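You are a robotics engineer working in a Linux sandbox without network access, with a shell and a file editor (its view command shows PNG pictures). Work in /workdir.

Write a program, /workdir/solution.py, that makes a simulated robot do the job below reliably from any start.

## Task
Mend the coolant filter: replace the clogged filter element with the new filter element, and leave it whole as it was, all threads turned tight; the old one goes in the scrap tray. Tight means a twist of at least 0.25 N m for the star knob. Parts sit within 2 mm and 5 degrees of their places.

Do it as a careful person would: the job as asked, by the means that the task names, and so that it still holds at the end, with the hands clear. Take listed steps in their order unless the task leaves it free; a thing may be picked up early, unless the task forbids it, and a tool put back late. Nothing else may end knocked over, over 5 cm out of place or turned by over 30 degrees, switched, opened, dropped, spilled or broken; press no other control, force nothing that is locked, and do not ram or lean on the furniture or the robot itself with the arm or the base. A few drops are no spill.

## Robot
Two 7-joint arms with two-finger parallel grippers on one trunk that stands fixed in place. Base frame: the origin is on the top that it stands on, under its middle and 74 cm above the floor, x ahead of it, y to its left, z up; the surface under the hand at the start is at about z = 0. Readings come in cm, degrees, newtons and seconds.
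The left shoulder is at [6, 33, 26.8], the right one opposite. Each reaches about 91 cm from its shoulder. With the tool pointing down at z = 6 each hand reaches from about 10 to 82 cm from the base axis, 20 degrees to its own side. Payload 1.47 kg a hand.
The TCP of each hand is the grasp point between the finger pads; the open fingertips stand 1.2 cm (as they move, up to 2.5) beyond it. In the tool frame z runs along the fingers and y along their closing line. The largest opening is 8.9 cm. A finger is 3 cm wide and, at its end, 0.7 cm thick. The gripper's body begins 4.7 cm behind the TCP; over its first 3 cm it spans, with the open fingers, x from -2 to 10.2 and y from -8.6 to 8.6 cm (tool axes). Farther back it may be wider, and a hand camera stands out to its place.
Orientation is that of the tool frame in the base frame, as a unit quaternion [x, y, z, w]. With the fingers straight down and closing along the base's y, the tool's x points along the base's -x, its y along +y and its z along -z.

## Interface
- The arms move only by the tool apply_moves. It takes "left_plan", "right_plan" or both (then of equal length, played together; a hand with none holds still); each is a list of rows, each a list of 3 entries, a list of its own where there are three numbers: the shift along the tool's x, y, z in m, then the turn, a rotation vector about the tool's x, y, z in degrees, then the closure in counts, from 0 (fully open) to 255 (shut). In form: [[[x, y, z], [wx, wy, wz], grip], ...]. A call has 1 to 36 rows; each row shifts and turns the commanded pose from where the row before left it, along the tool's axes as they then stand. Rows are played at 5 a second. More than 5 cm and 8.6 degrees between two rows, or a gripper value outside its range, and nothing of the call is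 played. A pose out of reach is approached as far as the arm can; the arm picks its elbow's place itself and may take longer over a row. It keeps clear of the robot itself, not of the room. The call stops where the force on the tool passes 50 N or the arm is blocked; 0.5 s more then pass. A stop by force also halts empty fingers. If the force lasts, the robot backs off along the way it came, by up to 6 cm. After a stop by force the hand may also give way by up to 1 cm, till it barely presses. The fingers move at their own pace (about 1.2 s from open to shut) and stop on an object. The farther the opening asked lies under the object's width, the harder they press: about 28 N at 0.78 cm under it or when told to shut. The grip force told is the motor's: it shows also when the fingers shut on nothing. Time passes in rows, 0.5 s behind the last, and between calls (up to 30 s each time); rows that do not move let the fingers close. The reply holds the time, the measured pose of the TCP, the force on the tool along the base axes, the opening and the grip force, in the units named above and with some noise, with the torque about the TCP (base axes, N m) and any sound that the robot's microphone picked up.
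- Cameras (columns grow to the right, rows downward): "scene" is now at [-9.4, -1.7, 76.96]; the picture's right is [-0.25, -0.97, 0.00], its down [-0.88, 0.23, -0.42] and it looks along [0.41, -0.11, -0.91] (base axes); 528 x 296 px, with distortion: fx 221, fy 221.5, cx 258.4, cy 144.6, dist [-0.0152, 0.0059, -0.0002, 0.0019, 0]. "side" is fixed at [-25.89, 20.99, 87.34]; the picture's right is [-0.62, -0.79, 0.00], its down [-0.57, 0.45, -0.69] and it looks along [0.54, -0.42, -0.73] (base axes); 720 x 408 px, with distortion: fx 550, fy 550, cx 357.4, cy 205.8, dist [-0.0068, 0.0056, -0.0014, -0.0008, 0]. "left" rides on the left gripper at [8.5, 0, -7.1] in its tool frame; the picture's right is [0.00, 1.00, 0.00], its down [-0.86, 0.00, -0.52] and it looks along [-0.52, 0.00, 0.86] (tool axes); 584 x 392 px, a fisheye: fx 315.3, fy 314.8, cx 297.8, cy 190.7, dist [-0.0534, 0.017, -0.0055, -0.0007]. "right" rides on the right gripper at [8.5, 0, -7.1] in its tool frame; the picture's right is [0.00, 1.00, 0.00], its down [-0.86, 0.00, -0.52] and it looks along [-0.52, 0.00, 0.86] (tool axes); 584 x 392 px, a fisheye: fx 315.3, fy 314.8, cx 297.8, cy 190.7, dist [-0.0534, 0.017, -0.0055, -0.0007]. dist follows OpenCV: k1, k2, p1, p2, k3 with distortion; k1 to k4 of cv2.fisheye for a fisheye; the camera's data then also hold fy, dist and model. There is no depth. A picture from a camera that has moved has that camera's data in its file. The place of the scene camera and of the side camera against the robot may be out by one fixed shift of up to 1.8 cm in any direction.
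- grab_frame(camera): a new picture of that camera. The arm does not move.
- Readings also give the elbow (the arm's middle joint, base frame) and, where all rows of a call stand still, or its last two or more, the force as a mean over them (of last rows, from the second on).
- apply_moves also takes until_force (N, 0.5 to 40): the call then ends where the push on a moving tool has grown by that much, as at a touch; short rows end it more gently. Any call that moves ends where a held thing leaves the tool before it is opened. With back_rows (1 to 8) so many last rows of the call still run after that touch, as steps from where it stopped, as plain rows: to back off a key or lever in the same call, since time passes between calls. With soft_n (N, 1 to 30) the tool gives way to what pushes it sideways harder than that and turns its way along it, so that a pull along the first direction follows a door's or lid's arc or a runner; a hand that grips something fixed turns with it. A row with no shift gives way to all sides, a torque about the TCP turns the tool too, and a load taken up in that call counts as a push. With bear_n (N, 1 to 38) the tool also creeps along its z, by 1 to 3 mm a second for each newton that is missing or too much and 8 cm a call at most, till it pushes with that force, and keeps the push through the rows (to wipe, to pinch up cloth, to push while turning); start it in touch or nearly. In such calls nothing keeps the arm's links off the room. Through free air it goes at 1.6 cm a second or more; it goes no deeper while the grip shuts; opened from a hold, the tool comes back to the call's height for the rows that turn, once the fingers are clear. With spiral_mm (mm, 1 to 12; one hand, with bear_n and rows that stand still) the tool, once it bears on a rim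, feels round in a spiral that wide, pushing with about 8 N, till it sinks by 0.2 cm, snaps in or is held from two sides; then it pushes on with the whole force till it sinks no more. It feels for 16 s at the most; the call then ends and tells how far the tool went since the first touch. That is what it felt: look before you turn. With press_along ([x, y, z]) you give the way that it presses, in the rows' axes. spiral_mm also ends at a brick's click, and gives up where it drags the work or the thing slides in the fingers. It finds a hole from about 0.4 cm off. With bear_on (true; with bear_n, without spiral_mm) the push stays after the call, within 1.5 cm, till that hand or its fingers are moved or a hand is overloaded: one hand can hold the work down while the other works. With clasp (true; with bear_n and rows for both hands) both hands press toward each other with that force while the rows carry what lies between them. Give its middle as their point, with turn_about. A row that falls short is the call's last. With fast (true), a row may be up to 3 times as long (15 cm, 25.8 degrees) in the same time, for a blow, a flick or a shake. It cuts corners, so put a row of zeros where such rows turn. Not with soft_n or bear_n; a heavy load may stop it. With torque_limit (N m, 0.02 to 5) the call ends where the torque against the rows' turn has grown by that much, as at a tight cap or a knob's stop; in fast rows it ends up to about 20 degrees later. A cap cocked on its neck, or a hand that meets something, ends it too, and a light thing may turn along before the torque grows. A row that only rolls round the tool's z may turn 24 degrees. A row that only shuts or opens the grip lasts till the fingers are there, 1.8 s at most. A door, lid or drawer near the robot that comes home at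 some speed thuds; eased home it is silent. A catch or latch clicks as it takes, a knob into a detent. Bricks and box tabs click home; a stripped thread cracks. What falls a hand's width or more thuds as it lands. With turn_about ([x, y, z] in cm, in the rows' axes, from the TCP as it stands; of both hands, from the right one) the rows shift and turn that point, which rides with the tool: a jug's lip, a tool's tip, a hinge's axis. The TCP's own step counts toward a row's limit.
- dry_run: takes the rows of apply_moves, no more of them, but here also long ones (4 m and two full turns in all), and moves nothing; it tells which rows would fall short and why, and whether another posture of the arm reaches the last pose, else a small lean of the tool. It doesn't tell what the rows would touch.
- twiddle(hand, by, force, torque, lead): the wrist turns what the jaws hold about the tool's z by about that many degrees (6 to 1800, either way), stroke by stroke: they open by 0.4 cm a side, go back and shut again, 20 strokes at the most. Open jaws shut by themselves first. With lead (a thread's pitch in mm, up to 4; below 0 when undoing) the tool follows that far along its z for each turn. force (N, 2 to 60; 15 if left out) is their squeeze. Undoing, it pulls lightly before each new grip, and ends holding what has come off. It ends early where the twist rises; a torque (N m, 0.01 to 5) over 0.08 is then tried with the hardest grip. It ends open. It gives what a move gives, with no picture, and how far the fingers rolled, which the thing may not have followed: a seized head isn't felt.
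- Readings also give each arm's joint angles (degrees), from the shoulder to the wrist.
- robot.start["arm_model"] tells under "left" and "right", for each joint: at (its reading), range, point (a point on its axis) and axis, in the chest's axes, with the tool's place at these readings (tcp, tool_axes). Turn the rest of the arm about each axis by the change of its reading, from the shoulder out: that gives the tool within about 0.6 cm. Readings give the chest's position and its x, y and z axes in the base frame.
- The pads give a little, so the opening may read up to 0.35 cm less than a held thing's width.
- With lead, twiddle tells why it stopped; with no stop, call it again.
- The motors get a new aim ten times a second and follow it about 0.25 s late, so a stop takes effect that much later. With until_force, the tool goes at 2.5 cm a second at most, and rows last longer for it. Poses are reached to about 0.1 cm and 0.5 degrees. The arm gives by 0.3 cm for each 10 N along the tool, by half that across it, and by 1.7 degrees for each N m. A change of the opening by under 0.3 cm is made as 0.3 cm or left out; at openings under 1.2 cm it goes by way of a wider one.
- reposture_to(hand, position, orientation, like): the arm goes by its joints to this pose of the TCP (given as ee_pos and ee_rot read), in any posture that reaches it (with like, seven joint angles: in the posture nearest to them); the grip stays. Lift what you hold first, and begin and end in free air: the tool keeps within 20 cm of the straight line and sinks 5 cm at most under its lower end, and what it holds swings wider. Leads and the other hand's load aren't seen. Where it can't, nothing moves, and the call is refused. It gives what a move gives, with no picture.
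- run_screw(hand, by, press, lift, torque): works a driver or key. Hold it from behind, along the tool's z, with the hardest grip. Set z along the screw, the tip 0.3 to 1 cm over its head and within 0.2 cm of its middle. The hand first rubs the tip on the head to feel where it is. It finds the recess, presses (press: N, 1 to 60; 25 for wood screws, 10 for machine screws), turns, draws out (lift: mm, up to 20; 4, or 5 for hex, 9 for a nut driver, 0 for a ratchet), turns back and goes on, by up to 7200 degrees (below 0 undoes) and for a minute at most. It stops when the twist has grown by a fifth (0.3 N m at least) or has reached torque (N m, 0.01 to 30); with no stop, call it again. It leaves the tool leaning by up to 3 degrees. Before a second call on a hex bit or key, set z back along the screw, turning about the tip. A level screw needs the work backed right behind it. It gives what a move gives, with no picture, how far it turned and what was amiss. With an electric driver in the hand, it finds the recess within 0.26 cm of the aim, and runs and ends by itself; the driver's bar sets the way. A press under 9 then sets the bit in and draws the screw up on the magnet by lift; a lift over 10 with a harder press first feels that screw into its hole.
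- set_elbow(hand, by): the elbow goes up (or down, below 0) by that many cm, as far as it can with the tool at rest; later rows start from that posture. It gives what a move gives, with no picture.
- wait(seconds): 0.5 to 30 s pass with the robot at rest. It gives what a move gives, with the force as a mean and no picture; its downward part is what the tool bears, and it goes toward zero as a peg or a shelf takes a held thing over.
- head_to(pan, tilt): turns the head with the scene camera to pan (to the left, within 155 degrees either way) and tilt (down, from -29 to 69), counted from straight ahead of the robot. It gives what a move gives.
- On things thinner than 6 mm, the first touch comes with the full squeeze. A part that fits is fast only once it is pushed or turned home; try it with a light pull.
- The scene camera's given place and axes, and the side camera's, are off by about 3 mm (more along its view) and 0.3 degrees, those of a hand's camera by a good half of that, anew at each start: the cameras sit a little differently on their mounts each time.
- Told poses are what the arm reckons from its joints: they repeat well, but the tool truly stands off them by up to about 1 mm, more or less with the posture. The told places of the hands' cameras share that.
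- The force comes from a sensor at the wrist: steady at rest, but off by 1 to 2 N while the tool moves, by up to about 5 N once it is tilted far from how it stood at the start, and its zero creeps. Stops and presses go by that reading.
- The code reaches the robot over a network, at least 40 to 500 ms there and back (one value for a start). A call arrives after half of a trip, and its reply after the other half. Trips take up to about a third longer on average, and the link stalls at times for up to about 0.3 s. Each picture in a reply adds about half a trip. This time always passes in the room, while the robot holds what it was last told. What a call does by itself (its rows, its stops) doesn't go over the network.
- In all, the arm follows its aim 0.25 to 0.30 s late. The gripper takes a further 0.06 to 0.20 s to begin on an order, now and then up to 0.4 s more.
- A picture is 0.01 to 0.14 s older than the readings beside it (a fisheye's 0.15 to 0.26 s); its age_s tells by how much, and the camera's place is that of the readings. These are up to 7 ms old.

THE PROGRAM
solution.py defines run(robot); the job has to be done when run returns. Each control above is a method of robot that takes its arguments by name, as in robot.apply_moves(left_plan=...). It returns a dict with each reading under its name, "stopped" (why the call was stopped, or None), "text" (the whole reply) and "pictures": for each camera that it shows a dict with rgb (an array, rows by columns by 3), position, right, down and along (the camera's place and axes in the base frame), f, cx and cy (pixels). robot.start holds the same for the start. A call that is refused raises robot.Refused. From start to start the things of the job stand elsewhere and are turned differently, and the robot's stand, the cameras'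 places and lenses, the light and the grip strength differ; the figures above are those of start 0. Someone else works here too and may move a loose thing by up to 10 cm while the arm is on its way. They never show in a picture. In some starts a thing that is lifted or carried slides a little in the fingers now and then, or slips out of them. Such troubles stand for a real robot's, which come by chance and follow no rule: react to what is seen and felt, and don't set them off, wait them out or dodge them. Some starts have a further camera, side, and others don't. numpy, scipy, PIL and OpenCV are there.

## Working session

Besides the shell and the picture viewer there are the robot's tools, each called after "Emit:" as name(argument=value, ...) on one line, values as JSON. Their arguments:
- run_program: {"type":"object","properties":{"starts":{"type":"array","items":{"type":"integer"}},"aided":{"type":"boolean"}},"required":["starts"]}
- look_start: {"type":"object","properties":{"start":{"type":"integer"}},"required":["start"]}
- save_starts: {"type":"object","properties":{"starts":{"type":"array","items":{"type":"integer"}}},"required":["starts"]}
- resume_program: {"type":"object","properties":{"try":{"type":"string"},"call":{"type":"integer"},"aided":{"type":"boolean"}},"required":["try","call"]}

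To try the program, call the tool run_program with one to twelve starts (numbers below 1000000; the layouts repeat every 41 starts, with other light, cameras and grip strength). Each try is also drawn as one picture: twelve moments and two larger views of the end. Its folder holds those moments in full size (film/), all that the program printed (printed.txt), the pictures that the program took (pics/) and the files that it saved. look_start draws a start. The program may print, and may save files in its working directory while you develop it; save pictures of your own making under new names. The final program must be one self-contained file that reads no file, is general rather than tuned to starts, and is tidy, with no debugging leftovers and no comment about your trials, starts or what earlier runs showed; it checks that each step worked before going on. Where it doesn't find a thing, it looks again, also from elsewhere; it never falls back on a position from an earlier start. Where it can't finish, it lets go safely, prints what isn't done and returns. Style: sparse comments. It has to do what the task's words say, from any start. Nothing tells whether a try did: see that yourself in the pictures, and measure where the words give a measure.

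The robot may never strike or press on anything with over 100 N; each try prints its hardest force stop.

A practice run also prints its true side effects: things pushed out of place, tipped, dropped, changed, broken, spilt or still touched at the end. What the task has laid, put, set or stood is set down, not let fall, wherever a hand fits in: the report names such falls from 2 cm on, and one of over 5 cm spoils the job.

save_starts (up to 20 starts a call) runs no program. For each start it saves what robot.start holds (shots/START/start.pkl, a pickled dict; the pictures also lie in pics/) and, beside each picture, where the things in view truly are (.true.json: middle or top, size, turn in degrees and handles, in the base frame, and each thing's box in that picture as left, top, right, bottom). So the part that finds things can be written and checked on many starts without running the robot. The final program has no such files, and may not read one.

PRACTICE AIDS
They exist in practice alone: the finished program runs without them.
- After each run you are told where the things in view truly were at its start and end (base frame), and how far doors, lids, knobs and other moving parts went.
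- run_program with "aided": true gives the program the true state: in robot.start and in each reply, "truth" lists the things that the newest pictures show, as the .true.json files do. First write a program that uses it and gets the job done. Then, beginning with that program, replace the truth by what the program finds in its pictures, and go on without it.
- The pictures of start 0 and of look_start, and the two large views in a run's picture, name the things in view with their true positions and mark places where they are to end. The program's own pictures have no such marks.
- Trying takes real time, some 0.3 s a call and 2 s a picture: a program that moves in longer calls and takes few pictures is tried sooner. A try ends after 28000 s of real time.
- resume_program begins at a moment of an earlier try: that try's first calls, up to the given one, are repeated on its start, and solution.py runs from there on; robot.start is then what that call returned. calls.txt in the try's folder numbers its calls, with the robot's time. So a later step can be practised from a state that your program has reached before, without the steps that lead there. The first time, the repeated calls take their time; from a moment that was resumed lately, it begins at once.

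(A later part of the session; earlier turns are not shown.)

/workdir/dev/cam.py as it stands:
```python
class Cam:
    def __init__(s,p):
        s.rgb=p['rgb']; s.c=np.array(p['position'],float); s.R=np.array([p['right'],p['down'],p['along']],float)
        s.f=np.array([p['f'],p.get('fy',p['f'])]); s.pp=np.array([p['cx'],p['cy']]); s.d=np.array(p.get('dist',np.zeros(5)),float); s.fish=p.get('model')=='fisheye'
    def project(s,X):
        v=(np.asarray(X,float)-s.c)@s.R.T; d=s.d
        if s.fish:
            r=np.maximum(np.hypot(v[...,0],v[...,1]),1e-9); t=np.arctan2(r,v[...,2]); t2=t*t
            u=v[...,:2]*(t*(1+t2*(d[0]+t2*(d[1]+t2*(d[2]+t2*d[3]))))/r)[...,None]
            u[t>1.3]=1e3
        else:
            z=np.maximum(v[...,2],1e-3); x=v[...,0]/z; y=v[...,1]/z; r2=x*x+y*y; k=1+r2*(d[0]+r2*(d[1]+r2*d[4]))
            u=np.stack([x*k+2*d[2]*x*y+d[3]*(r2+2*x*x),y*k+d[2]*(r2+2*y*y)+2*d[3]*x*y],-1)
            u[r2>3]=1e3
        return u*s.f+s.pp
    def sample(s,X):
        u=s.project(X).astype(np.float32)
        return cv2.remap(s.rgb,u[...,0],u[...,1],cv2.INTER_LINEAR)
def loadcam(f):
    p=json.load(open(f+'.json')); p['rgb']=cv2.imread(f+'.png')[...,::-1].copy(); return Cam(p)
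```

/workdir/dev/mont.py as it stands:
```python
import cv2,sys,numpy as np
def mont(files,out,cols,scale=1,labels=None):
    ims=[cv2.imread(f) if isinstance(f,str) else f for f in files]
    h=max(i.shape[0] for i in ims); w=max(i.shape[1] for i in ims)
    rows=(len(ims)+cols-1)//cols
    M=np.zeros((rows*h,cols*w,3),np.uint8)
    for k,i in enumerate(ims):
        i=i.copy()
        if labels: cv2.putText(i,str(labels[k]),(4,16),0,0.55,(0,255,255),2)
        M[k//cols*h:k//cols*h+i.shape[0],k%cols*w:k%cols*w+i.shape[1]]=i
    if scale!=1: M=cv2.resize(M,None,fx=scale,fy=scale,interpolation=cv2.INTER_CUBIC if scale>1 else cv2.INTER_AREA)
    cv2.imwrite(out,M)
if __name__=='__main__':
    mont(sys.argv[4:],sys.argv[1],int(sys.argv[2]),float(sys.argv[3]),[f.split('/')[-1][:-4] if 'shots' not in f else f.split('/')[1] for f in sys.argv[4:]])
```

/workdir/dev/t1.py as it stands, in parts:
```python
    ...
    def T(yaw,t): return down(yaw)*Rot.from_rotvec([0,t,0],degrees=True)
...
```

View /workdir/v/a.png

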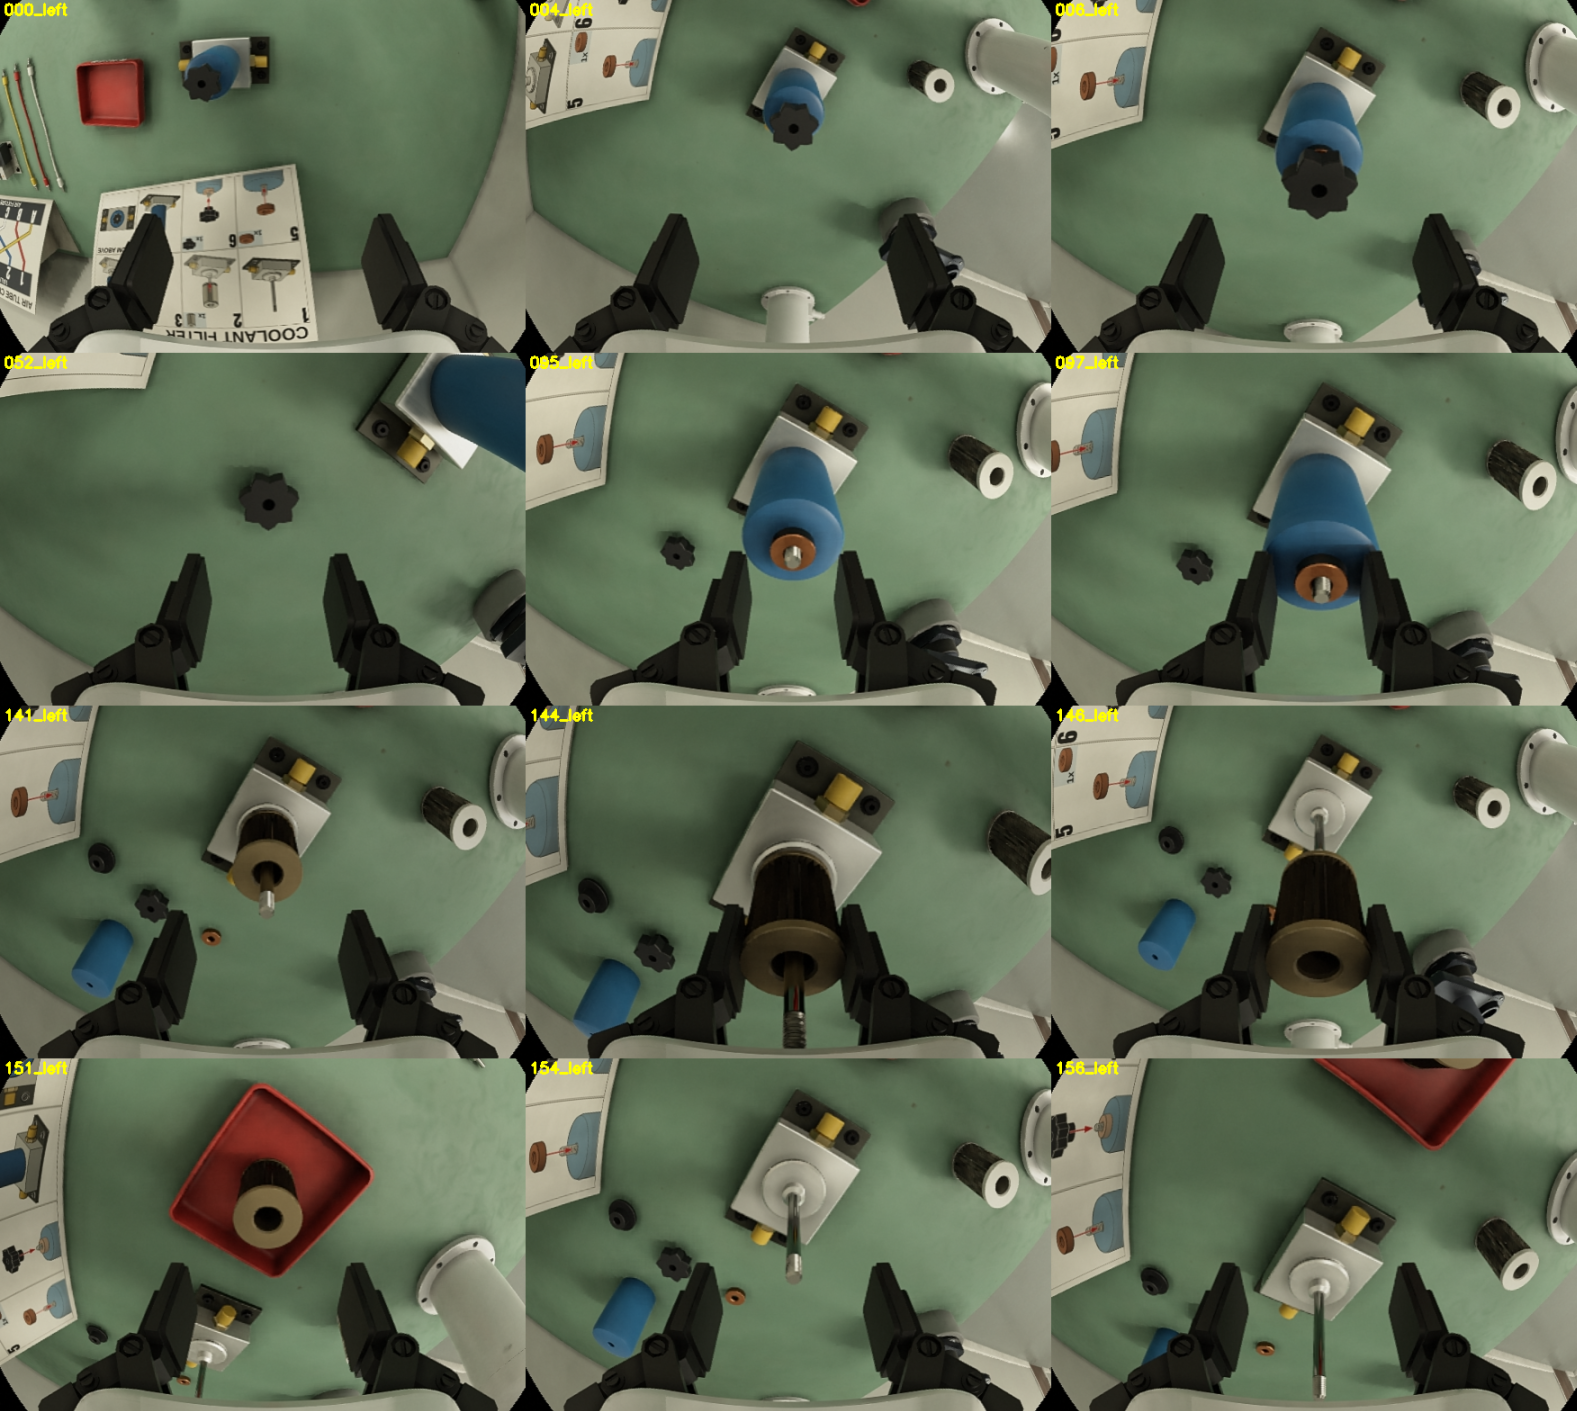

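```bash
cd /workdir; cat dev/lst.py | head -30; python3 dev/lst.py | cut -c1-170; cat runs/004_start1/pics/004_left.json | cut -c1-700; python3 dev/mont.py v/a.png 3 0.75 shots/{0,2,5,17,22,31}/pics/000_side.png 2>&1 | tail -1; ls shots/*/pics/*side.png | wc -l
```

```text
import json,glob,pickle,os
for s in sorted(int(x) for x in os.listdir('shots')):
    T={}
    for f in glob.glob(f'shots/{s}/pics/*.true.json'):
        for t in json.load(open(f))['things']: T[t['name']]=t
    d=pickle.load(open(f'shots/{s}/start.pkl','rb'))
    print(s, list(d['pictures']), d['head pan, tilt'], d['left_ee_pos'], d['right_ee_pos'], d['chest position'])
    for n,t in T.items():
        if 'plug' in n or 'tube' in n or n=='filter scrap': continue
        print('    ',n,t.get('centre'),t.get('size'),t.get('yaw'),t.get('foot_top_z'))
0 ['scene', 'right', 'left', 'side'] [-14.5, 65.1] [46.28, -0.84, 34.24] [43.37, -32.99, 34.2] [0.01, 0.01, 26.8]
     new filter element [12.4, -24.2, 3.2] [4.4, 4.4, 6.4] -130.0 [0.0, 6.4]
     filter bowl [14.1, -0.7, 8.1] [5.8, 5.8, 9.4] -45.0 [3.4, 12.8]
     sealing collar [14.1, -0.7, 13.2] [2.4, 2.4, 0.8] -45.0 [12.8, 13.6]
     star knob [14.1, -0.7, 14.8] [3.9, 3.8, 2.5] -45.0 [13.6, 16.1]
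     leaflet [45.1, 15.7, 13.3] [42.0, 19.3, 26.5] -56.0 [0.0, 26.5]
     scrap tray [30.8, -11.7, 1.5] [13.0, 11.5, 3.0] 175.0 [0.0, 3.0]
1 ['scene', 'right', 'left', 'side'] [-21.6, 63.1] [31.74, -3.75, 36.5] [35.53, -44.18, 40.04] [-0.03, 0.0, 26.8]
     new filter element [15.2, -21.6, 3.2] [4.4, 4.4, 6.4] -31.0 [0.0, 6.4]
     filter bowl [29.5, -10.5, 8.1] [5.8, 5.8, 9.4] -90.0 [3.4, 12.8]
     sealing collar [29.5, -10.5, 13.2] [2.4, 2.4, 0.8] -90.0 [12.8, 13.6]
     star knob [29.5, -10.5, 14.8] [3.9, 3.8, 2.5] -90.0 [13.6, 16.1]
     scrap tray [32.8, -31.0, 1.5] [13.0, 11.5, 3.0] -97.0 [0.0, 3.0]
     leaflet [60.8, -18.1, 13.3] [42.0, 19.3, 26.5] -80.0 [0.0, 26.5]
2 ['scene', 'right', 'left', 'side'] [36.2, 54.8] [6.87, 73.03, 36.66] [38.82, 4.79, 33.79] [0.01, -0.0, 26.79]
     new filter element [10.6, 55.0, 3.2] [4.4, 4.4, 6.4] 61.0 [0.0, 6.4]
     filter bowl [29.5, 49.5, 8.1] [5.8, 5.8, 9.4] -90.0 [3.4, 12.8]
     sealing collar [29.5, 49.5, 13.2] [2.4, 2.4, 0.8] -90.0 [12.8, 13.6]
     star knob [29.5, 49.5, 14.8] [3.9, 3.8, 2.5] -90.0 [13.6, 16.1]
     scrap tray [22.3, 27.9, 1.5] [13.0, 11.5, 3.0] -123.0 [0.0, 3.0]
3 ['scene', 'right', 'left', 'side'] [-29.0, 66.5] [38.52, -7.53, 35.3] [40.97, -50.38, 37.84] [-0.0, -0.0, 26.8]
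     new filter element [6.6, -18.3, 3.2] [4.4, 4.4, 6.4] 2.0 [0.0, 6.4]
     filter bowl [19.5, -0.5, 8.1] [5.8, 5.8, 9.4] -90.0 [3.4, 12.8]
     sealing collar [19.5, -0.5, 13.2] [2.4, 2.4, 0.8] -90.0 [12.8, 13.6]
     star knob [19.5, -0.5, 14.8] [3.9, 3.8, 2.5] -90.0 [13.6, 16.1]
     leaflet [52.6, -2.1, 13.3] [42.0, 19.3, 26.5] -96.0 [0.0, 26.5]
     scrap tray [27.4, -20.3, 1.5] [13.0, 11.5, 3.0] -88.0 [0.0, 3.0]
4 ['scene', 'right', 'left', 'side'] [-5.3, 70.0] [38.62, -6.51, 34.84] [44.82, -45.11, 33.65] [0.02, 0.01, 26.79]
     new filter element [4.9, -16.0, 3.2] [4.4, 4.4, 6.4] -105.0 [0.0, 6.4]
     filter bowl [19.5, -0.5, 8.1] [5.8, 5.8, 9.4] -90.0 [3.4, 12.8]
     sealing collar [19.5, -0.5, 13.2] [2.4, 2.4, 0.8] -90.0 [12.8, 13.6]
     star knob [19.5, -0.5, 14.8] [3.9, 3.8, 2.5] -90.0 [13.6, 16.1]
     leaflet [50.4, -15.7, 13.3] [42.0, 19.3, 26.5] -99.0 [0.0, 26.5]
     scrap tray [28.2, -19.8, 1.5] [13.0, 11.5, 3.0] -105.0 [0.0, 3.0]
5 ['scene', 'right', 'left', 'side'] [-30.8, 65.1] [39.01, -3.17, 31.59] [32.27, -37.45, 39.44] [0.01, 0.01, 26.8]
     new filter element [23.4, -12.6, 3.2] [4.4, 4.4, 6.4] -51.0 [0.0, 6.4]
     filter bowl [14.5, -10.5, 8.1] [5.8, 5.8, 9.4] -90.0 [3.4, 12.8]
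     sealing collar [14.5, -10.5, 13.2] [2.4, 2.4, 0.8] -90.0 [12.8, 13.6]
     star knob [14.5, -10.5, 14.8] [3.9, 3.8, 2.5] -90.0 [13.6, 16.1]
     leaflet [48.3, -28.5, 13.3] [42.0, 19.3, 26.5] -94.0 [0.0, 26.5]
     scrap tray [24.4, -28.6, 1.5] [13.0, 11.5, 3.0] -96.0 [0.0, 3.0]
6 ['scene', 'right', 'left', 'side'] [-3.8, 64.4] [39.09, -2.15, 42.02] [36.43, -48.71, 37.84] [0.01, -0.01, 26.8]
     new filter element [6.9, -16.0, 3.2] [4.4, 4.4, 6.4] -37.0 [0.0, 6.4]
     filter bowl [19.5, -0.5, 8.1] [5.8, 5.8, 9.4] -90.0 [3.4, 12.8]
     sealing collar [19.5, -0.5, 13.2] [2.4, 2.4, 0.8] -90.0 [12.8, 13.6]
     star knob [19.5, -0.5, 14.8] [3.9, 3.8, 2.5] -90.0 [13.6, 16.1]
     leaflet [51.2, 4.3, 13.3] [42.0, 19.3, 26.5] -77.0 [0.0, 26.5]
7 ['scene', 'right', 'left', 'side'] [-5.6, 60.9] [39.14, -0.94, 40.32] [41.44, -43.93, 34.74] [0.0, 0.0, 26.79]
     new filter element [2.0, -14.9, 3.2] [4.4, 4.4, 6.4] -62.0 [0.0, 6.4]
     filter bowl [19.5, -0.5, 8.1] [5.8, 5.8, 9.4] -90.0 [3.4, 12.8]
     sealing collar [19.5, -0.5, 13.2] [2.4, 2.4, 0.8] -90.0 [12.8, 13.6]
     star knob [19.5, -0.5, 14.8] [3.9, 3.8, 2.5] -90.0 [13.6, 16.1]
     leaflet [49.7, -12.6, 13.3] [42.0, 19.3, 26.5] -97.0 [0.0, 26.5]
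8 ['scene', 'right', 'left', 'side'] [-33.8, 67.6] [39.07, 2.56, 41.46] [43.37, -50.27, 43.11] [0.02, 0.01, 26.78]
     new filter element [35.6, -9.7, 3.2] [4.4, 4.4, 6.4] -60.0 [0.0, 6.4]
     filter bowl [24.5, -5.5, 8.1] [5.8, 5.8, 9.4] -90.0 [3.4, 12.8]
     sealing collar [24.5, -5.5, 13.2] [2.4, 2.4, 0.8] -90.0 [12.8, 13.6]
     star knob [24.5, -5.5, 14.8] [3.9, 3.8, 2.5] -90.0 [13.6, 16.1]
     leaflet [56.9, -3.3, 13.3] [42.0, 19.3, 26.5] -75.0 [0.0, 26.5]
9 ['scene', 'right', 'left', 'side'] [-34.9, 61.9] [38.9, -4.61, 31.54] [31.56, -47.51, 38.51] [0.01, 0.01, 26.8]
     new filter element [19.1, -15.3, 3.2] [4.4, 4.4, 6.4] -169.0 [0.0, 6.4]
     filter bowl [29.5, -10.5, 8.1] [5.8, 5.8, 9.4] -90.0 [3.4, 12.8]
     sealing collar [29.5, -10.5, 13.2] [2.4, 2.4, 0.8] -90.0 [12.8, 13.6]
     star knob [29.5, -10.5, 14.8] [3.9, 3.8, 2.5] -90.0 [13.6, 16.1]
     leaflet [58.5, -14.9, 13.3] [42.0, 19.3, 26.5] -76.0 [0.0, 26.5]
     scrap tray [31.7, -29.3, 1.5] [13.0, 11.5, 3.0] -93.0 [0.0, 3.0]
10 ['scene', 'right', 'left', 'side'] [-26.1, 63.0] [39.17, -0.76, 40.3] [35.06, -48.42, 42.26] [-0.0, 0.01, 26.8]
     new filter element [19.6, -12.5, 3.2] [4.4, 4.4, 6.4] -105.0 [0.0, 6.4]
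     filter bowl [29.5, -10.5, 8.1] [5.8, 5.8, 9.4] -90.0 [3.4, 12.8]
     sealing collar [29.5, -10.5, 13.2] [2.4, 2.4, 0.8] -90.0 [12.8, 13.6]
     star knob [29.5, -10.5, 14.8] [3.9, 3.8, 2.5] -90.0 [13.6, 16.1]
11 ['scene', 'right', 'left', 'side'] [-26.1, 61.5] [31.9, -3.32, 36.98] [36.01, -44.06, 41.47] [-0.01, -0.0, 26.81]
     new filter element [10.3, -13.8, 3.2] [4.4, 4.4, 6.4] -79.0 [0.0, 6.4]
     filter bowl [24.5, -5.5, 8.1] [5.8, 5.8, 9.4] -90.0 [3.4, 12.8]
     sealing collar [24.5, -5.5, 13.2] [2.4, 2.4, 0.8] -90.0 [12.8, 13.6]
     star knob [24.5, -5.5, 14.8] [3.9, 3.8, 2.5] -90.0 [13.6, 16.1]
     leaflet [55.1, -5.9, 13.3] [42.0, 19.3, 26.5] -74.0 [0.0, 26.5]
     scrap tray [25.4, -26.3, 1.5] [13.0, 11.5, 3.0] -105.0 [0.0, 3.0]
12 ['scene', 'right', 'left', 'side'] [-22.7, 65.3] [46.28, -0.22, 34.81] [34.62, -53.88, 33.7] [0.0, -0.02, 26.8]
     new filter element [10.0, -12.0, 3.2] [4.4, 4.4, 6.4] -170.0 [0.0, 6.4]
     filter bowl [29.5, -10.5, 8.1] [5.8, 5.8, 9.4] -90.0 [3.4, 12.8]
     sealing collar [29.5, -10.5, 13.2] [2.4, 2.4, 0.8] -90.0 [12.8, 13.6]
     star knob [29.5, -10.5, 14.8] [3.9, 3.8, 2.5] -90.0 [13.6, 16.1]
     leaflet [55.2, -16.1, 13.3] [42.0, 19.3, 26.5] -71.0 [0.0, 26.5]
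     scrap tray [27.6, -31.1, 1.5] [13.0, 11.5, 3.0] -41.0 [0.0, 3.0]
13 ['scene', 'right', 'left', 'side'] [-16.7, 71.6] [31.78, -4.09, 39.49] [32.7, -33.0, 35.72] [0.01, 0.01, 26.78]
     new filter element [1.3, -12.7, 3.2] [4.4, 4.4, 6.4] 65.0 [0.0, 6.4]
     filter bowl [19.5, -0.5, 8.1] [5.8, 5.8, 9.4] -90.0 [3.4, 12.8]
     sealing collar [19.5, -0.5, 13.2] [2.4, 2.4, 0.8] -90.0 [12.8, 13.6]
     star knob [19.5, -0.5, 14.8] [3.9, 3.8, 2.5] -90.0 [13.6, 16.1]
     leaflet [55.6, 0.9, 13.3] [42.0, 19.3, 26.5] -89.0 [0.0, 26.5]
     scrap tray [18.2, -21.7, 1.5] [13.0, 11.5, 3.0] -99.0 [0.0, 3.0]
14 ['scene', 'right', 'left', 'side'] [1.4, 66.6] [37.43, 11.47, 36.6] [33.95, -19.52, 36.13] [0.01, -0.0, 26.79]
     new filter element [28.1, -19.1, 3.2] [4.4, 4.4, 6.4] -91.0 [0.0, 6.4]
     filter bowl [14.1, -0.7, 8.1] [5.8, 5.8, 9.4] -45.0 [3.4, 12.8]
     sealing collar [14.1, -0.7, 13.2] [2.4, 2.4, 0.8] -45.0 [12.8, 13.6]
     star knob [14.1, -0.7, 14.8] [3.9, 3.8, 2.5] -45.0 [13.6, 16.1]
     leaflet [46.8, 19.1, 13.3] [42.0, 19.3, 26.5] -50.0 [0.0, 26.5]
     scrap tray [27.5, 6.1, 1.5] [13.0, 11.5, 3.0] -36.0 [0.0, 3.0]
15 ['scene', 'right', 'left', 'side'] [-46.2, 60.6] [39.09, -2.55, 37.05] [39.4, -42.31, 42.36] [0.01, -0.01, 26.79]
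     new filter element [4.6, -18.4, 3.2] [4.4, 4.4, 6.4] 53.0 [0.0, 6.4]
     filter bowl [24.5, -5.5, 8.1] [5.8, 5.8, 9.4] -90.0 [3.4, 12.8]
     sealing collar [24.5, -5.5, 13.2] [2.4, 2.4, 0.8] -90.0 [12.8, 13.6]
     star knob [24.5, -5.5, 14.8] [3.9, 3.8, 2.5] -90.0 [13.6, 16.1]
     leaflet [57.3, -9.6, 13.3] [42.0, 19.3, 26.5] -75.0 [0.0, 26.5]
     scrap tray [32.9, -25.5, 1.5] [13.0, 11.5, 3.0] -105.0 [0.0, 3.0]
16 ['scene', 'right', 'left', 'side'] [-31.2, 67.8] [31.88, -2.7, 36.77] [36.78, -49.6, 39.25] [0.0, 0.01, 26.79]
     new filter element [8.0, -8.2, 3.2] [4.4, 4.4, 6.4] 127.0 [0.0, 6.4]
     filter bowl [24.5, -5.5, 8.1] [5.8, 5.8, 9.4] -90.0 [3.4, 12.8]
     sealing collar [24.5, -5.5, 13.2] [2.4, 2.4, 0.8] -90.0 [12.8, 13.6]
     star knob [24.5, -5.5, 14.8] [3.9, 3.8, 2.5] -90.0 [13.6, 16.1]
     leaflet [57.3, -11.4, 13.3] [42.0, 19.3, 26.5] -78.0 [0.0, 26.5]
     scrap tray [31.0, -22.0, 1.5] [13.0, 11.5, 3.0] -103.0 [0.0, 3.0]
17 ['scene', 'right', 'left', 'side'] [-25.0, 64.1] [31.97, -2.2, 43.9] [36.12, -42.27, 41.72] [-0.02, -0.0, 26.81]
     new filter element [1.2, -20.7, 3.2] [4.4, 4.4, 6.4] -29.0 [0.0, 6.4]
     filter bowl [19.5, -0.5, 8.1] [5.8, 5.8, 9.4] -90.0 [3.4, 12.8]
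     sealing collar [19.5, -0.5, 13.2] [2.4, 2.4, 0.8] -90.0 [12.8, 13.6]
     star knob [19.5, -0.5, 14.8] [3.9, 3.8, 2.5] -90.0 [13.6, 16.1]
18 ['scene', 'right', 'left', 'side'] [32.1, 58.0] [6.86, 73.06, 34.09] [46.24, 2.35, 35.76] [-0.01, 0.0, 26.82]
     new filter element [43.1, 49.1, 3.2] [4.4, 4.4, 6.4] -96.0 [0.0, 6.4]
     filter bowl [29.5, 49.5, 8.1] [5.8, 5.8, 9.4] -90.0 [3.4, 12.8]
     sealing collar [29.5, 49.5, 13.2] [2.4, 2.4, 0.8] -90.0 [12.8, 13.6]
     star knob [29.5, 49.5, 14.8] [3.9, 3.8, 2.5] -90.0 [13.6, 16.1]
19 ['scene', 'right', 'left', 'side'] [-39.8, 64.7] [38.14, 8.85, 36.25] [28.97, -26.38, 43.88] [0.0, -0.0, 26.81]
     new filter element [14.2, -15.1, 3.2] [4.4, 4.4, 6.4] 135.0 [0.0, 6.4]
     filter bowl [14.1, -0.7, 8.1] [5.8, 5.8, 9.4] -45.0 [3.4, 12.8]
     sealing collar [14.1, -0.7, 13.2] [2.4, 2.4, 0.8] -45.0 [12.8, 13.6]
     star knob [14.1, -0.7, 14.8] [3.9, 3.8, 2.5] -45.0 [13.6, 16.1]
     leaflet [47.4, 18.0, 13.3] [42.0, 19.3, 26.5] -49.0 [0.0, 26.5]
     scrap tray [32.8, -2.6, 1.5] [13.0, 11.5, 3.0] -24.0 [0.0, 3.0]
20 ['scene', 'right', 'left', 'side'] [-16.1, 60.8] [31.56, -5.92, 41.98] [30.53, -43.08, 39.35] [0.0, 0.01, 26.8]
     new filter element [40.3, -18.0, 3.2] [4.4, 4.4, 6.4] 116.0 [0.0, 6.4]
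     filter bowl [29.5, -10.5, 8.1] [5.8, 5.8, 9.4] -90.0 [3.4, 12.8]
     sealing collar [29.5, -10.5, 13.2] [2.4, 2.4, 0.8] -90.0 [12.8, 13.6]
     star knob [29.5, -10.5, 14.8] [3.9, 3.8, 2.5] -90.0 [13.6, 16.1]
     scrap tray [26.8, -31.4, 1.5] [13.0, 11.5, 3.0] -109.0 [0.0, 3.0]
21 ['scene', 'right', 'left', 'side'] [-21.3, 64.9] [39.15, -1.11, 40.04] [34.37, -30.93, 36.57] [-0.01, -0.0, 26.8]
     new filter element [11.4, -6.5, 3.2] [4.4, 4.4, 6.4] -19.0 [0.0, 6.4]
     filter bowl [24.5, -5.5, 8.1] [5.8, 5.8, 9.4] -90.0 [3.4, 12.8]
     sealing collar [24.5, -5.5, 13.2] [2.4, 2.4, 0.8] -90.0 [12.8, 13.6]
     star knob [24.5, -5.5, 14.8] [3.9, 3.8, 2.5] -90.0 [13.6, 16.1]
     scrap tray [33.4, -23.8, 1.5] [13.0, 11.5, 3.0] -116.0 [0.0, 3.0]
     leaflet [58.6, -14.2, 13.3] [42.0, 19.3, 26.5] -87.0 [0.0, 26.5]
22 ['scene', 'right', 'left', 'side'] [-16.9, 61.4] [39.11, 0.84, 43.3] [37.88, -37.89, 41.48] [-0.0, 0.02, 26.81]
     new filter element [5.7, -8.5, 3.2] [4.4, 4.4, 6.4] 156.0 [0.0, 6.4]
     filter bowl [17.7, -4.2, 8.1] [5.8, 5.8, 9.4] -45.0 [3.4, 12.8]
     sealing collar [17.7, -4.2, 13.2] [2.4, 2.4, 0.8] -45.0 [12.8, 13.6]
     star knob [17.7, -4.2, 14.8] [3.9, 3.8, 2.5] -45.0 [13.6, 16.1]
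     leaflet [45.1, 15.4, 13.3] [42.0, 19.3, 26.5] -61.0 [0.0, 26.5]
23 ['scene', 'right', 'left', 'side'] [-41.5, 68.8] [46.16, 3.34, 34.37] [33.8, -31.62, 37.51] [-0.01, -0.01, 26.8]
     new filter element [7.7, -9.4, 3.2] [4.4, 4.4, 6.4] -175.0 [0.0, 6.4]
     filter bowl [19.5, -0.5, 8.1] [5.8, 5.8, 9.4] -90.0 [3.4, 12.8]
     sealing collar [19.5, -0.5, 13.2] [2.4, 2.4, 0.8] -90.0 [12.8, 13.6]
     star knob [19.5, -0.5, 14.8] [3.9, 3.8, 2.5] -90.0 [13.6, 16.1]
     leaflet [57.2, -18.7, 13.3] [42.0, 19.3, 26.5] -93.0 [0.0, 26.5]
     scrap tray [23.1, -18.3, 1.5] [13.0, 11.5, 3.0] -79.0 [0.0, 3.0]
24 ['scene', 'right', 'left', 'side'] [-12.8, 65.3] [31.69, -4.57, 37.19] [34.61, -53.91, 39.38] [-0.01, -0.01, 26.81]
     new filter element [16.9, -20.8, 3.2] [4.4, 4.4, 6.4] 154.0 [0.0, 6.4]
     filter bowl [24.5, -5.5, 8.1] [5.8, 5.8, 9.4] -90.0 [3.4, 12.8]
     sealing collar [24.5, -5.5, 13.2] [2.4, 2.4, 0.8] -90.0 [12.8, 13.6]
     star knob [24.5, -5.5, 14.8] [3.9, 3.8, 2.5] -90.0 [13.6, 16.1]
     leaflet [51.0, -1.8, 13.3] [42.0, 19.3, 26.5] -102.0 [0.0, 26.5]
     scrap tray [29.2, -21.6, 1.5] [13.0, 11.5, 3.0] -88.0 [0.0, 3.0]
25 ['scene', 'right', 'left', 'side'] [-17.3, 58.8] [38.23, 8.34, 42.84] [32.01, -22.56, 41.0] [-0.0, 0.0, 26.79]
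     new filter element [18.9, 5.5, 3.2] [4.4, 4.4, 6.4] -6.0 [0.0, 6.4]
     filter bowl [14.1, -0.7, 8.1] [5.8, 5.8, 9.4] -45.0 [3.4, 12.8]
     sealing collar [14.1, -0.7, 13.2] [2.4, 2.4, 0.8] -45.0 [12.8, 13.6]
     star knob [14.1, -0.7, 14.8] [3.9, 3.8, 2.5] -45.0 [13.6, 16.1]
     leaflet [53.8, 13.9, 13.3] [42.0, 19.3, 26.5] -48.0 [0.0, 26.5]
     scrap tray [20.7, -18.4, 1.5] [13.0, 11.5, 3.0] -123.0 [0.0, 3.0]
26 ['scene', 'right', 'left', 'side'] [-16.2, 69.1] [31.79, 3.83, 36.78] [34.7, -30.61, 40.28] [0.02, -0.0, 26.81]
     new filter element [3.2, -9.6, 3.2] [4.4, 4.4, 6.4] 73.0 [0.0, 6.4]
     filter bowl [19.5, -0.5, 8.1] [5.8, 5.8, 9.4] -90.0 [3.4, 12.8]
     sealing collar [19.5, -0.5, 13.2] [2.4, 2.4, 0.8] -90.0 [12.8, 13.6]
     star knob [19.5, -0.5, 14.8] [3.9, 3.8, 2.5] -90.0 [13.6, 16.1]
     leaflet [55.5, -16.3, 13.3] [42.0, 19.3, 26.5] -88.0 [0.0, 26.5]
     scrap tray [27.0, -15.6, 1.5] [13.0, 11.5, 3.0] -76.0 [0.0, 3.0]
27 ['scene', 'right', 'left', 'side'] [-26.5, 66.9] [46.27, -1.1, 34.12] [33.41, -32.05, 35.74] [-0.01, 0.01, 26.79]
     new filter element [11.1, -11.7, 3.2] [4.4, 4.4, 6.4] -162.0 [0.0, 6.4]
     filter bowl [19.5, -0.5, 8.1] [5.8, 5.8, 9.4] -90.0 [3.4, 12.8]
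     sealing collar [19.5, -0.5, 13.2] [2.4, 2.4, 0.8] -90.0 [12.8, 13.6]
     star knob [19.5, -0.5, 14.8] [3.9, 3.8, 2.5] -90.0 [13.6, 16.1]
     leaflet [51.0, -5.6, 13.3] [42.0, 19.3, 26.5] -87.0 [0.0, 26.5]
     scrap tray [27.6, -17.4, 1.5] [13.0, 11.5, 3.0] -100.0 [0.0, 3.0]
28 ['scene', 'right', 'left', 'side'] [-14.2, 64.7] [46.24, 2.39, 38.35] [35.22, -35.72, 35.43] [0.0, 0.0, 26.78]
     new filter element [15.8, 2.4, 3.2] [4.4, 4.4, 6.4] 171.0 [0.0, 6.4]
     filter bowl [24.5, -5.5, 8.1] [5.8, 5.8, 9.4] -90.0 [3.4, 12.8]
     sealing collar [24.5, -5.5, 13.2] [2.4, 2.4, 0.8] -90.0 [12.8, 13.6]
     star knob [24.5, -5.5, 14.8] [3.9, 3.8, 2.5] -90.0 [13.6, 16.1]
     leaflet [55.3, -10.9, 13.3] [42.0, 19.3, 26.5] -81.0 [0.0, 26.5]
     scrap tray [33.2, -24.5, 1.5] [13.0, 11.5, 3.0] -74.0 [0.0, 3.0]
29 ['scene', 'right', 'left', 'side'] [-49.7, 68.8] [38.58, -6.64, 31.6] [31.75, -33.67, 41.23] [-0.01, 0.0, 26.79]
     new filter element [16.8, -11.1, 3.2] [4.4, 4.4, 6.4] 10.0 [0.0, 6.4]
     filter bowl [29.5, -10.5, 8.1] [5.8, 5.8, 9.4] -90.0 [3.4, 12.8]
     sealing collar [29.5, -10.5, 13.2] [2.4, 2.4, 0.8] -90.0 [12.8, 13.6]
     star knob [29.5, -10.5, 14.8] [3.9, 3.8, 2.5] -90.0 [13.6, 16.1]
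     leaflet [60.3, -6.8, 13.3] [42.0, 19.3, 26.5] -104.0 [0.0, 26.5]
     scrap tray [23.4, -28.9, 1.5] [13.0, 11.5, 3.0] -85.0 [0.0, 3.0]
30 ['scene', 'right', 'left', 'side'] [-27.2, 67.4] [31.81, -4.17, 41.54] [31.47, -37.72, 43.74] [-0.0, -0.02, 26.8]
     new filter element [11.7, -6.4, 3.2] [4.4, 4.4, 6.4] 150.0 [0.0, 6.4]
     filter bowl [24.5, -5.5, 8.1] [5.8, 5.8, 9.4] -90.0 [3.4, 12.8]
     sealing collar [24.5, -5.5, 13.2] [2.4, 2.4, 0.8] -90.0 [12.8, 13.6]
     star knob [24.5, -5.5, 14.8] [3.9, 3.8, 2.5] -90.0 [13.6, 16.1]
     leaflet [50.9, -16.6, 13.3] [42.0, 19.3, 26.5] -83.0 [0.0, 26.5]
31 ['scene', 'right', 'left', 'side'] [52.2, 47.6] [34.89, 53.08, 43.76] [32.68, -32.94, 35.7] [0.01, 0.0, 26.81]
     new filter element [16.5, 30.1, 3.2] [4.4, 4.4, 6.4] 157.0 [0.0, 6.4]
     filter bowl [29.5, 49.5, 8.1] [5.8, 5.8, 9.4] -90.0 [3.4, 12.8]
     sealing collar [29.5, 49.5, 13.2] [2.4, 2.4, 0.8] -90.0 [12.8, 13.6]
     star knob [29.5, 49.5, 14.8] [3.9, 3.8, 2.5] -90.0 [13.6, 16.1]
     leaflet [56.8, 47.1, 13.3] [42.0, 19.3, 26.5] -98.0 [0.0, 26.5]
32 ['scene', 'right', 'left', 'side'] [-34.0, 56.3] [38.49, -7.32, 33.86] [36.42, -42.71, 33.93] [0.0, 0.0, 26.82]
     new filter element [9.6, -21.7, 3.2] [4.4, 4.4, 6.4] 80.0 [0.0, 6.4]
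     filter bowl [24.5, -5.5, 8.1] [5.8, 5.8, 9.4] -90.0 [3.4, 12.8]
     sealing collar [24.5, -5.5, 13.2] [2.4, 2.4, 0.8] -90.0 [12.8, 13.6]
     star knob [24.5, -5.5, 14.8] [3.9, 3.8, 2.5] -90.0 [13.6, 16.1]
     leaflet [52.7, -2.9, 13.3] [42.0, 19.3, 26.5] -79.0 [0.0, 26.5]
     scrap tray [26.0, -24.0, 1.5] [13.0, 11.5, 3.0] -91.0 [0.0, 3.0]
33 ['scene', 'right', 'left', 'side'] [-7.8, 66.1] [39.02, 3.13, 31.61] [35.07, -30.17, 43.03] [0.01, 0.01, 26.8]
     new filter element [14.7, -14.9, 3.2] [4.4, 4.4, 6.4] 103.0 [0.0, 6.4]
     filter bowl [19.5, -0.5, 8.1] [5.8, 5.8, 9.4] -90.0 [3.4, 12.8]
     sealing collar [19.5, -0.5, 13.2] [2.4, 2.4, 0.8] -90.0 [12.8, 13.6]
     star knob [19.5, -0.5, 14.8] [3.9, 3.8, 2.5] -90.0 [13.6, 16.1]
     leaflet [55.8, -14.0, 13.3] [42.0, 19.3, 26.5] -85.0 [0.0, 26.5]
     scrap tray [29.8, -14.4, 1.5] [13.0, 11.5, 3.0] -98.0 [0.0, 3.0]
34 ['scene', 'right', 'left', 'side'] [-0.1, 65.2] [39.11, -2.02, 41.37] [40.57, -46.12, 44.02] [-0.0, 0.01, 26.8]
     new filter element [2.3, -15.9, 3.2] [4.4, 4.4, 6.4] -153.0 [0.0, 6.4]
     filter bowl [19.5, -0.5, 8.1] [5.8, 5.8, 9.4] -90.0 [3.4, 12.8]
     sealing collar [19.5, -0.5, 13.2] [2.4, 2.4, 0.8] -90.0 [12.8, 13.6]
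     star knob [19.5, -0.5, 14.8] [3.9, 3.8, 2.5] -90.0 [13.6, 16.1]
     leaflet [55.6, -15.6, 13.3] [42.0, 19.3, 26.5] -82.0 [0.0, 26.5]
35 ['scene', 'right', 'left', 'side'] [-16.9, 65.9] [46.27, -1.33, 34.0] [35.23, -30.02, 35.25] [-0.0, -0.01, 26.81]
     new filter element [9.2, -10.2, 3.2] [4.4, 4.4, 6.4] 34.0 [0.0, 6.4]
     filter bowl [19.5, -0.5, 8.1] [5.8, 5.8, 9.4] -90.0 [3.4, 12.8]
     sealing collar [19.5, -0.5, 13.2] [2.4, 2.4, 0.8] -90.0 [12.8, 13.6]
     star knob [19.5, -0.5, 14.8] [3.9, 3.8, 2.5] -90.0 [13.6, 16.1]
     leaflet [50.0, -2.1, 13.3] [42.0, 19.3, 26.5] -102.0 [0.0, 26.5]
     scrap tray [23.8, -17.1, 1.5] [13.0, 11.5, 3.0] -69.0 [0.0, 3.0]
36 ['scene', 'right', 'left', 'side'] [-16.4, 67.5] [39.0, 3.76, 31.53] [32.34, -38.44, 37.94] [-0.0, -0.0, 26.81]
     new filter element [5.9, -9.6, 3.2] [4.4, 4.4, 6.4] 167.0 [0.0, 6.4]
     filter bowl [19.5, -0.5, 8.1] [5.8, 5.8, 9.4] -90.0 [3.4, 12.8]
     sealing collar [19.5, -0.5, 13.2] [2.4, 2.4, 0.8] -90.0 [12.8, 13.6]
     star knob [19.5, -0.5, 14.8] [3.9, 3.8, 2.5] -90.0 [13.6, 16.1]
     leaflet [54.0, -6.5, 13.3] [42.0, 19.3, 26.5] -92.0 [0.0, 26.5]
     scrap tray [29.3, -19.9, 1.5] [13.0, 11.5, 3.0] -53.0 [0.0, 3.0]
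37 ['scene', 'right', 'left', 'side'] [-1.5, 66.3] [39.05, -3.28, 31.63] [36.34, -40.85, 39.72] [0.0, -0.01, 26.8]
     new filter element [1.7, -13.0, 3.2] [4.4, 4.4, 6.4] -93.0 [0.0, 6.4]
     filter bowl [19.5, -0.5, 8.1] [5.8, 5.8, 9.4] -90.0 [3.4, 12.8]
     sealing collar [19.5, -0.5, 13.2] [2.4, 2.4, 0.8] -90.0 [12.8, 13.6]
     star knob [19.5, -0.5, 14.8] [3.9, 3.8, 2.5] -90.0 [13.6, 16.1]
     leaflet [55.1, -7.3, 13.3] [42.0, 19.3, 26.5] -85.0 [0.0, 26.5]
     scrap tray [29.7, -18.9, 1.5] [13.0, 11.5, 3.0] -78.0 [0.0, 3.0]
38 ['scene', 'right', 'left', 'side'] [-45.9, 68.8] [39.16, -0.74, 41.95] [34.28, -31.08, 35.08] [0.01, -0.01, 26.79]
     new filter element [13.2, -18.0, 3.2] [4.4, 4.4, 6.4] 76.0 [0.0, 6.4]
     filter bowl [19.5, -0.5, 8.1] [5.8, 5.8, 9.4] -90.0 [3.4, 12.8]
     sealing collar [19.5, -0.5, 13.2] [2.4, 2.4, 0.8] -90.0 [12.8, 13.6]
     star knob [19.5, -0.5, 14.8] [3.9, 3.8, 2.5] -90.0 [13.6, 16.1]
     scrap tray [30.9, -16.3, 1.5] [13.0, 11.5, 3.0] -97.0 [0.0, 3.0]
     leaflet [53.3, -10.9, 13.3] [42.0, 19.3, 26.5] -82.0 [0.0, 26.5]
39 ['scene', 'right', 'left', 'side'] [-19.5, 63.9] [46.17, -2.14, 35.65] [34.83, -37.69, 36.35] [-0.01, -0.0, 26.8]
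     new filter element [31.6, -25.6, 3.2] [4.4, 4.4, 6.4] 142.0 [0.0, 6.4]
     filter bowl [29.5, -10.5, 8.1] [5.8, 5.8, 9.4] -90.0 [3.4, 12.8]
     sealing collar [29.5, -10.5, 13.2] [2.4, 2.4, 0.8] -90.0 [12.8, 13.6]
     star knob [29.5, -10.5, 14.8] [3.9, 3.8, 2.5] -90.0 [13.6, 16.1]
     leaflet [58.0, -22.9, 13.3] [42.0, 19.3, 26.5] -88.0 [0.0, 26.5]
{"position": [33.7, -17.97, 37.14], "right": [-0.8675, -0.4975, -0.0028], "down": [-0.427, 0.7416, 0.5173], "along": [-0.2553, 0.4499, -0.8558], "f": 315.3, "cx": 297.8, "cy": 190.7, "fy": 314.8, "dist": [-0.0534, 0.017, -0.0055, -0.0007], "model": "fisheye", "age_s": 0.207}
40
```

```bash
cd /workdir; cat > dev/col.py <<'E'
import json,glob,numpy as np,cv2
exec(open('dev/cam.py').read())
def uv(c):
    c=np.asarray(c,float)+4; return np.stack([np.log(c[...,0]/c[...,1]),np.log(c[...,2]/c[...,1]),np.log(c.mean(-1))],-1)
R={}
for s in range(40):
    for n in ('left','right','scene','side'):
        f=f'shots/{s}/pics/000_{n}'; c=loadcam(f); T={t['name']:t for t in json.load(open(f+'.true.json'))['things']}
        q=uv(cv2.blur(c.rgb,(3,3))).reshape(-1,3); g=q[(q[:,0]<-.12)&(q[:,1]<-.1)&(q[:,1]>-.6)&(q[:,2]>3.5)]
        if len(g)<2000: print('few',s,n,len(g)); continue
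        b=np.median(g,0); R.setdefault((n,'bench'),[]).append(b)
        def at(X):
            u=c.project(X); ok=(u[:,0]>2)&(u[:,1]>2)&(u[:,0]<c.rgb.shape[1]-3)&(u[:,1]<c.rgb.shape[0]-3)
            return np.median(uv(c.sample(X[None])[0])[ok],0)-b if ok.mean()>.8 else None
        a=np.linspace(0,6.28,24); ring=np.c_[np.cos(a),np.sin(a),0*a]
        for k,r,z in (('filter bowl',2,8),('scrap tray',2,.4),('new filter element',1.55,6.4),('star knob',1.1,16.1)):
            if k in T:
                v=at(np.r_[T[k]['centre'][:2],z]+r*ring)
                if v is not None: R.setdefault((n,k),[]).append(v)
np.set_printoptions(precision=2,suppress=True)
for k in sorted(R):
    v=np.array(R[k]); print(k,len(v),np.percentile(v,5,0),np.median(v,0),np.percentile(v,95,0))
E
python3 dev/col.py; python3 dev/mont.py v/a.png 5 0.55 shots/{0,2,3,5,7,8,12,14,18,19,21,25,31,33,38}/pics/000_left.png
```

```text
('left', 'bench') 40 [-0.29 -0.25  4.45] [-0.22 -0.19  4.63] [-0.16 -0.13  4.85]
('left', 'filter bowl') 11 [-0.36  0.15 -1.08] [-0.01  0.33 -0.73] [ 0.18  0.49 -0.46]
('left', 'new filter element') 5 [ 0.14  0.04 -0.96] [0.21 0.15 0.62] [0.23 0.17 0.85]
('left', 'scrap tray') 17 [ 0.92  0.04 -0.37] [ 1.01  0.1  -0.01] [1.24 0.13 0.13]
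('left', 'star knob') 12 [ 0.19  0.12 -1.07] [ 0.22  0.15 -0.88] [ 0.23  0.18 -0.68]
('right', 'bench') 40 [-0.25 -0.25  4.53] [-0.21 -0.18  4.75] [-0.18 -0.14  4.92]
('right', 'filter bowl') 21 [-0.54  0.48 -0.62] [-0.51  0.5  -0.49] [-0.45  0.52 -0.24]
('right', 'new filter element') 9 [0.19 0.1  0.32] [0.2  0.12 0.48] [0.22 0.15 0.6 ]
('right', 'scrap tray') 23 [ 1.17  0.   -0.65] [ 1.24  0.03 -0.33] [ 1.3   0.05 -0.16]
('right', 'star knob') 16 [ 0.17  0.1  -1.35] [ 0.19  0.14 -1.11] [ 0.21  0.17 -0.9 ]
('scene', 'bench') 40 [-0.28 -0.25  4.52] [-0.22 -0.18  4.73] [-0.17 -0.13  4.88]
('scene', 'filter bowl') 40 [-0.41  0.17 -0.57] [-0.3   0.47 -0.3 ] [0.19 0.5  0.15]
('scene', 'new filter element') 40 [ 0.16  0.04 -0.06] [0.2  0.11 0.28] [0.23 0.15 0.6 ]
('scene', 'scrap tray') 29 [ 1.13  0.03 -0.55] [ 1.21  0.05 -0.32] [ 1.29  0.07 -0.07]
('scene', 'star knob') 40 [ 0.04  0.03 -1.17] [ 0.1   0.15 -0.95] [0.2  0.22 0.47]
('side', 'bench') 40 [-0.25 -0.25  4.62] [-0.21 -0.17  4.78] [-0.16 -0.13  4.96]
('side', 'filter bowl') 40 [-0.56  0.44 -0.77] [-0.49  0.49 -0.42] [-0.38  0.53 -0.15]
('side', 'new filter element') 40 [ 0.14  0.   -0.28] [0.2  0.11 0.3 ] [0.23 0.14 0.59]
('side', 'scrap tray') 29 [ 0.22  0.02 -0.56] [ 1.17  0.04 -0.31] [1.33 0.17 0.61]
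('side', 'star knob') 40 [ 0.04  0.03 -1.25] [ 0.17  0.12 -1.03] [ 0.21  0.17 -0.39]
```

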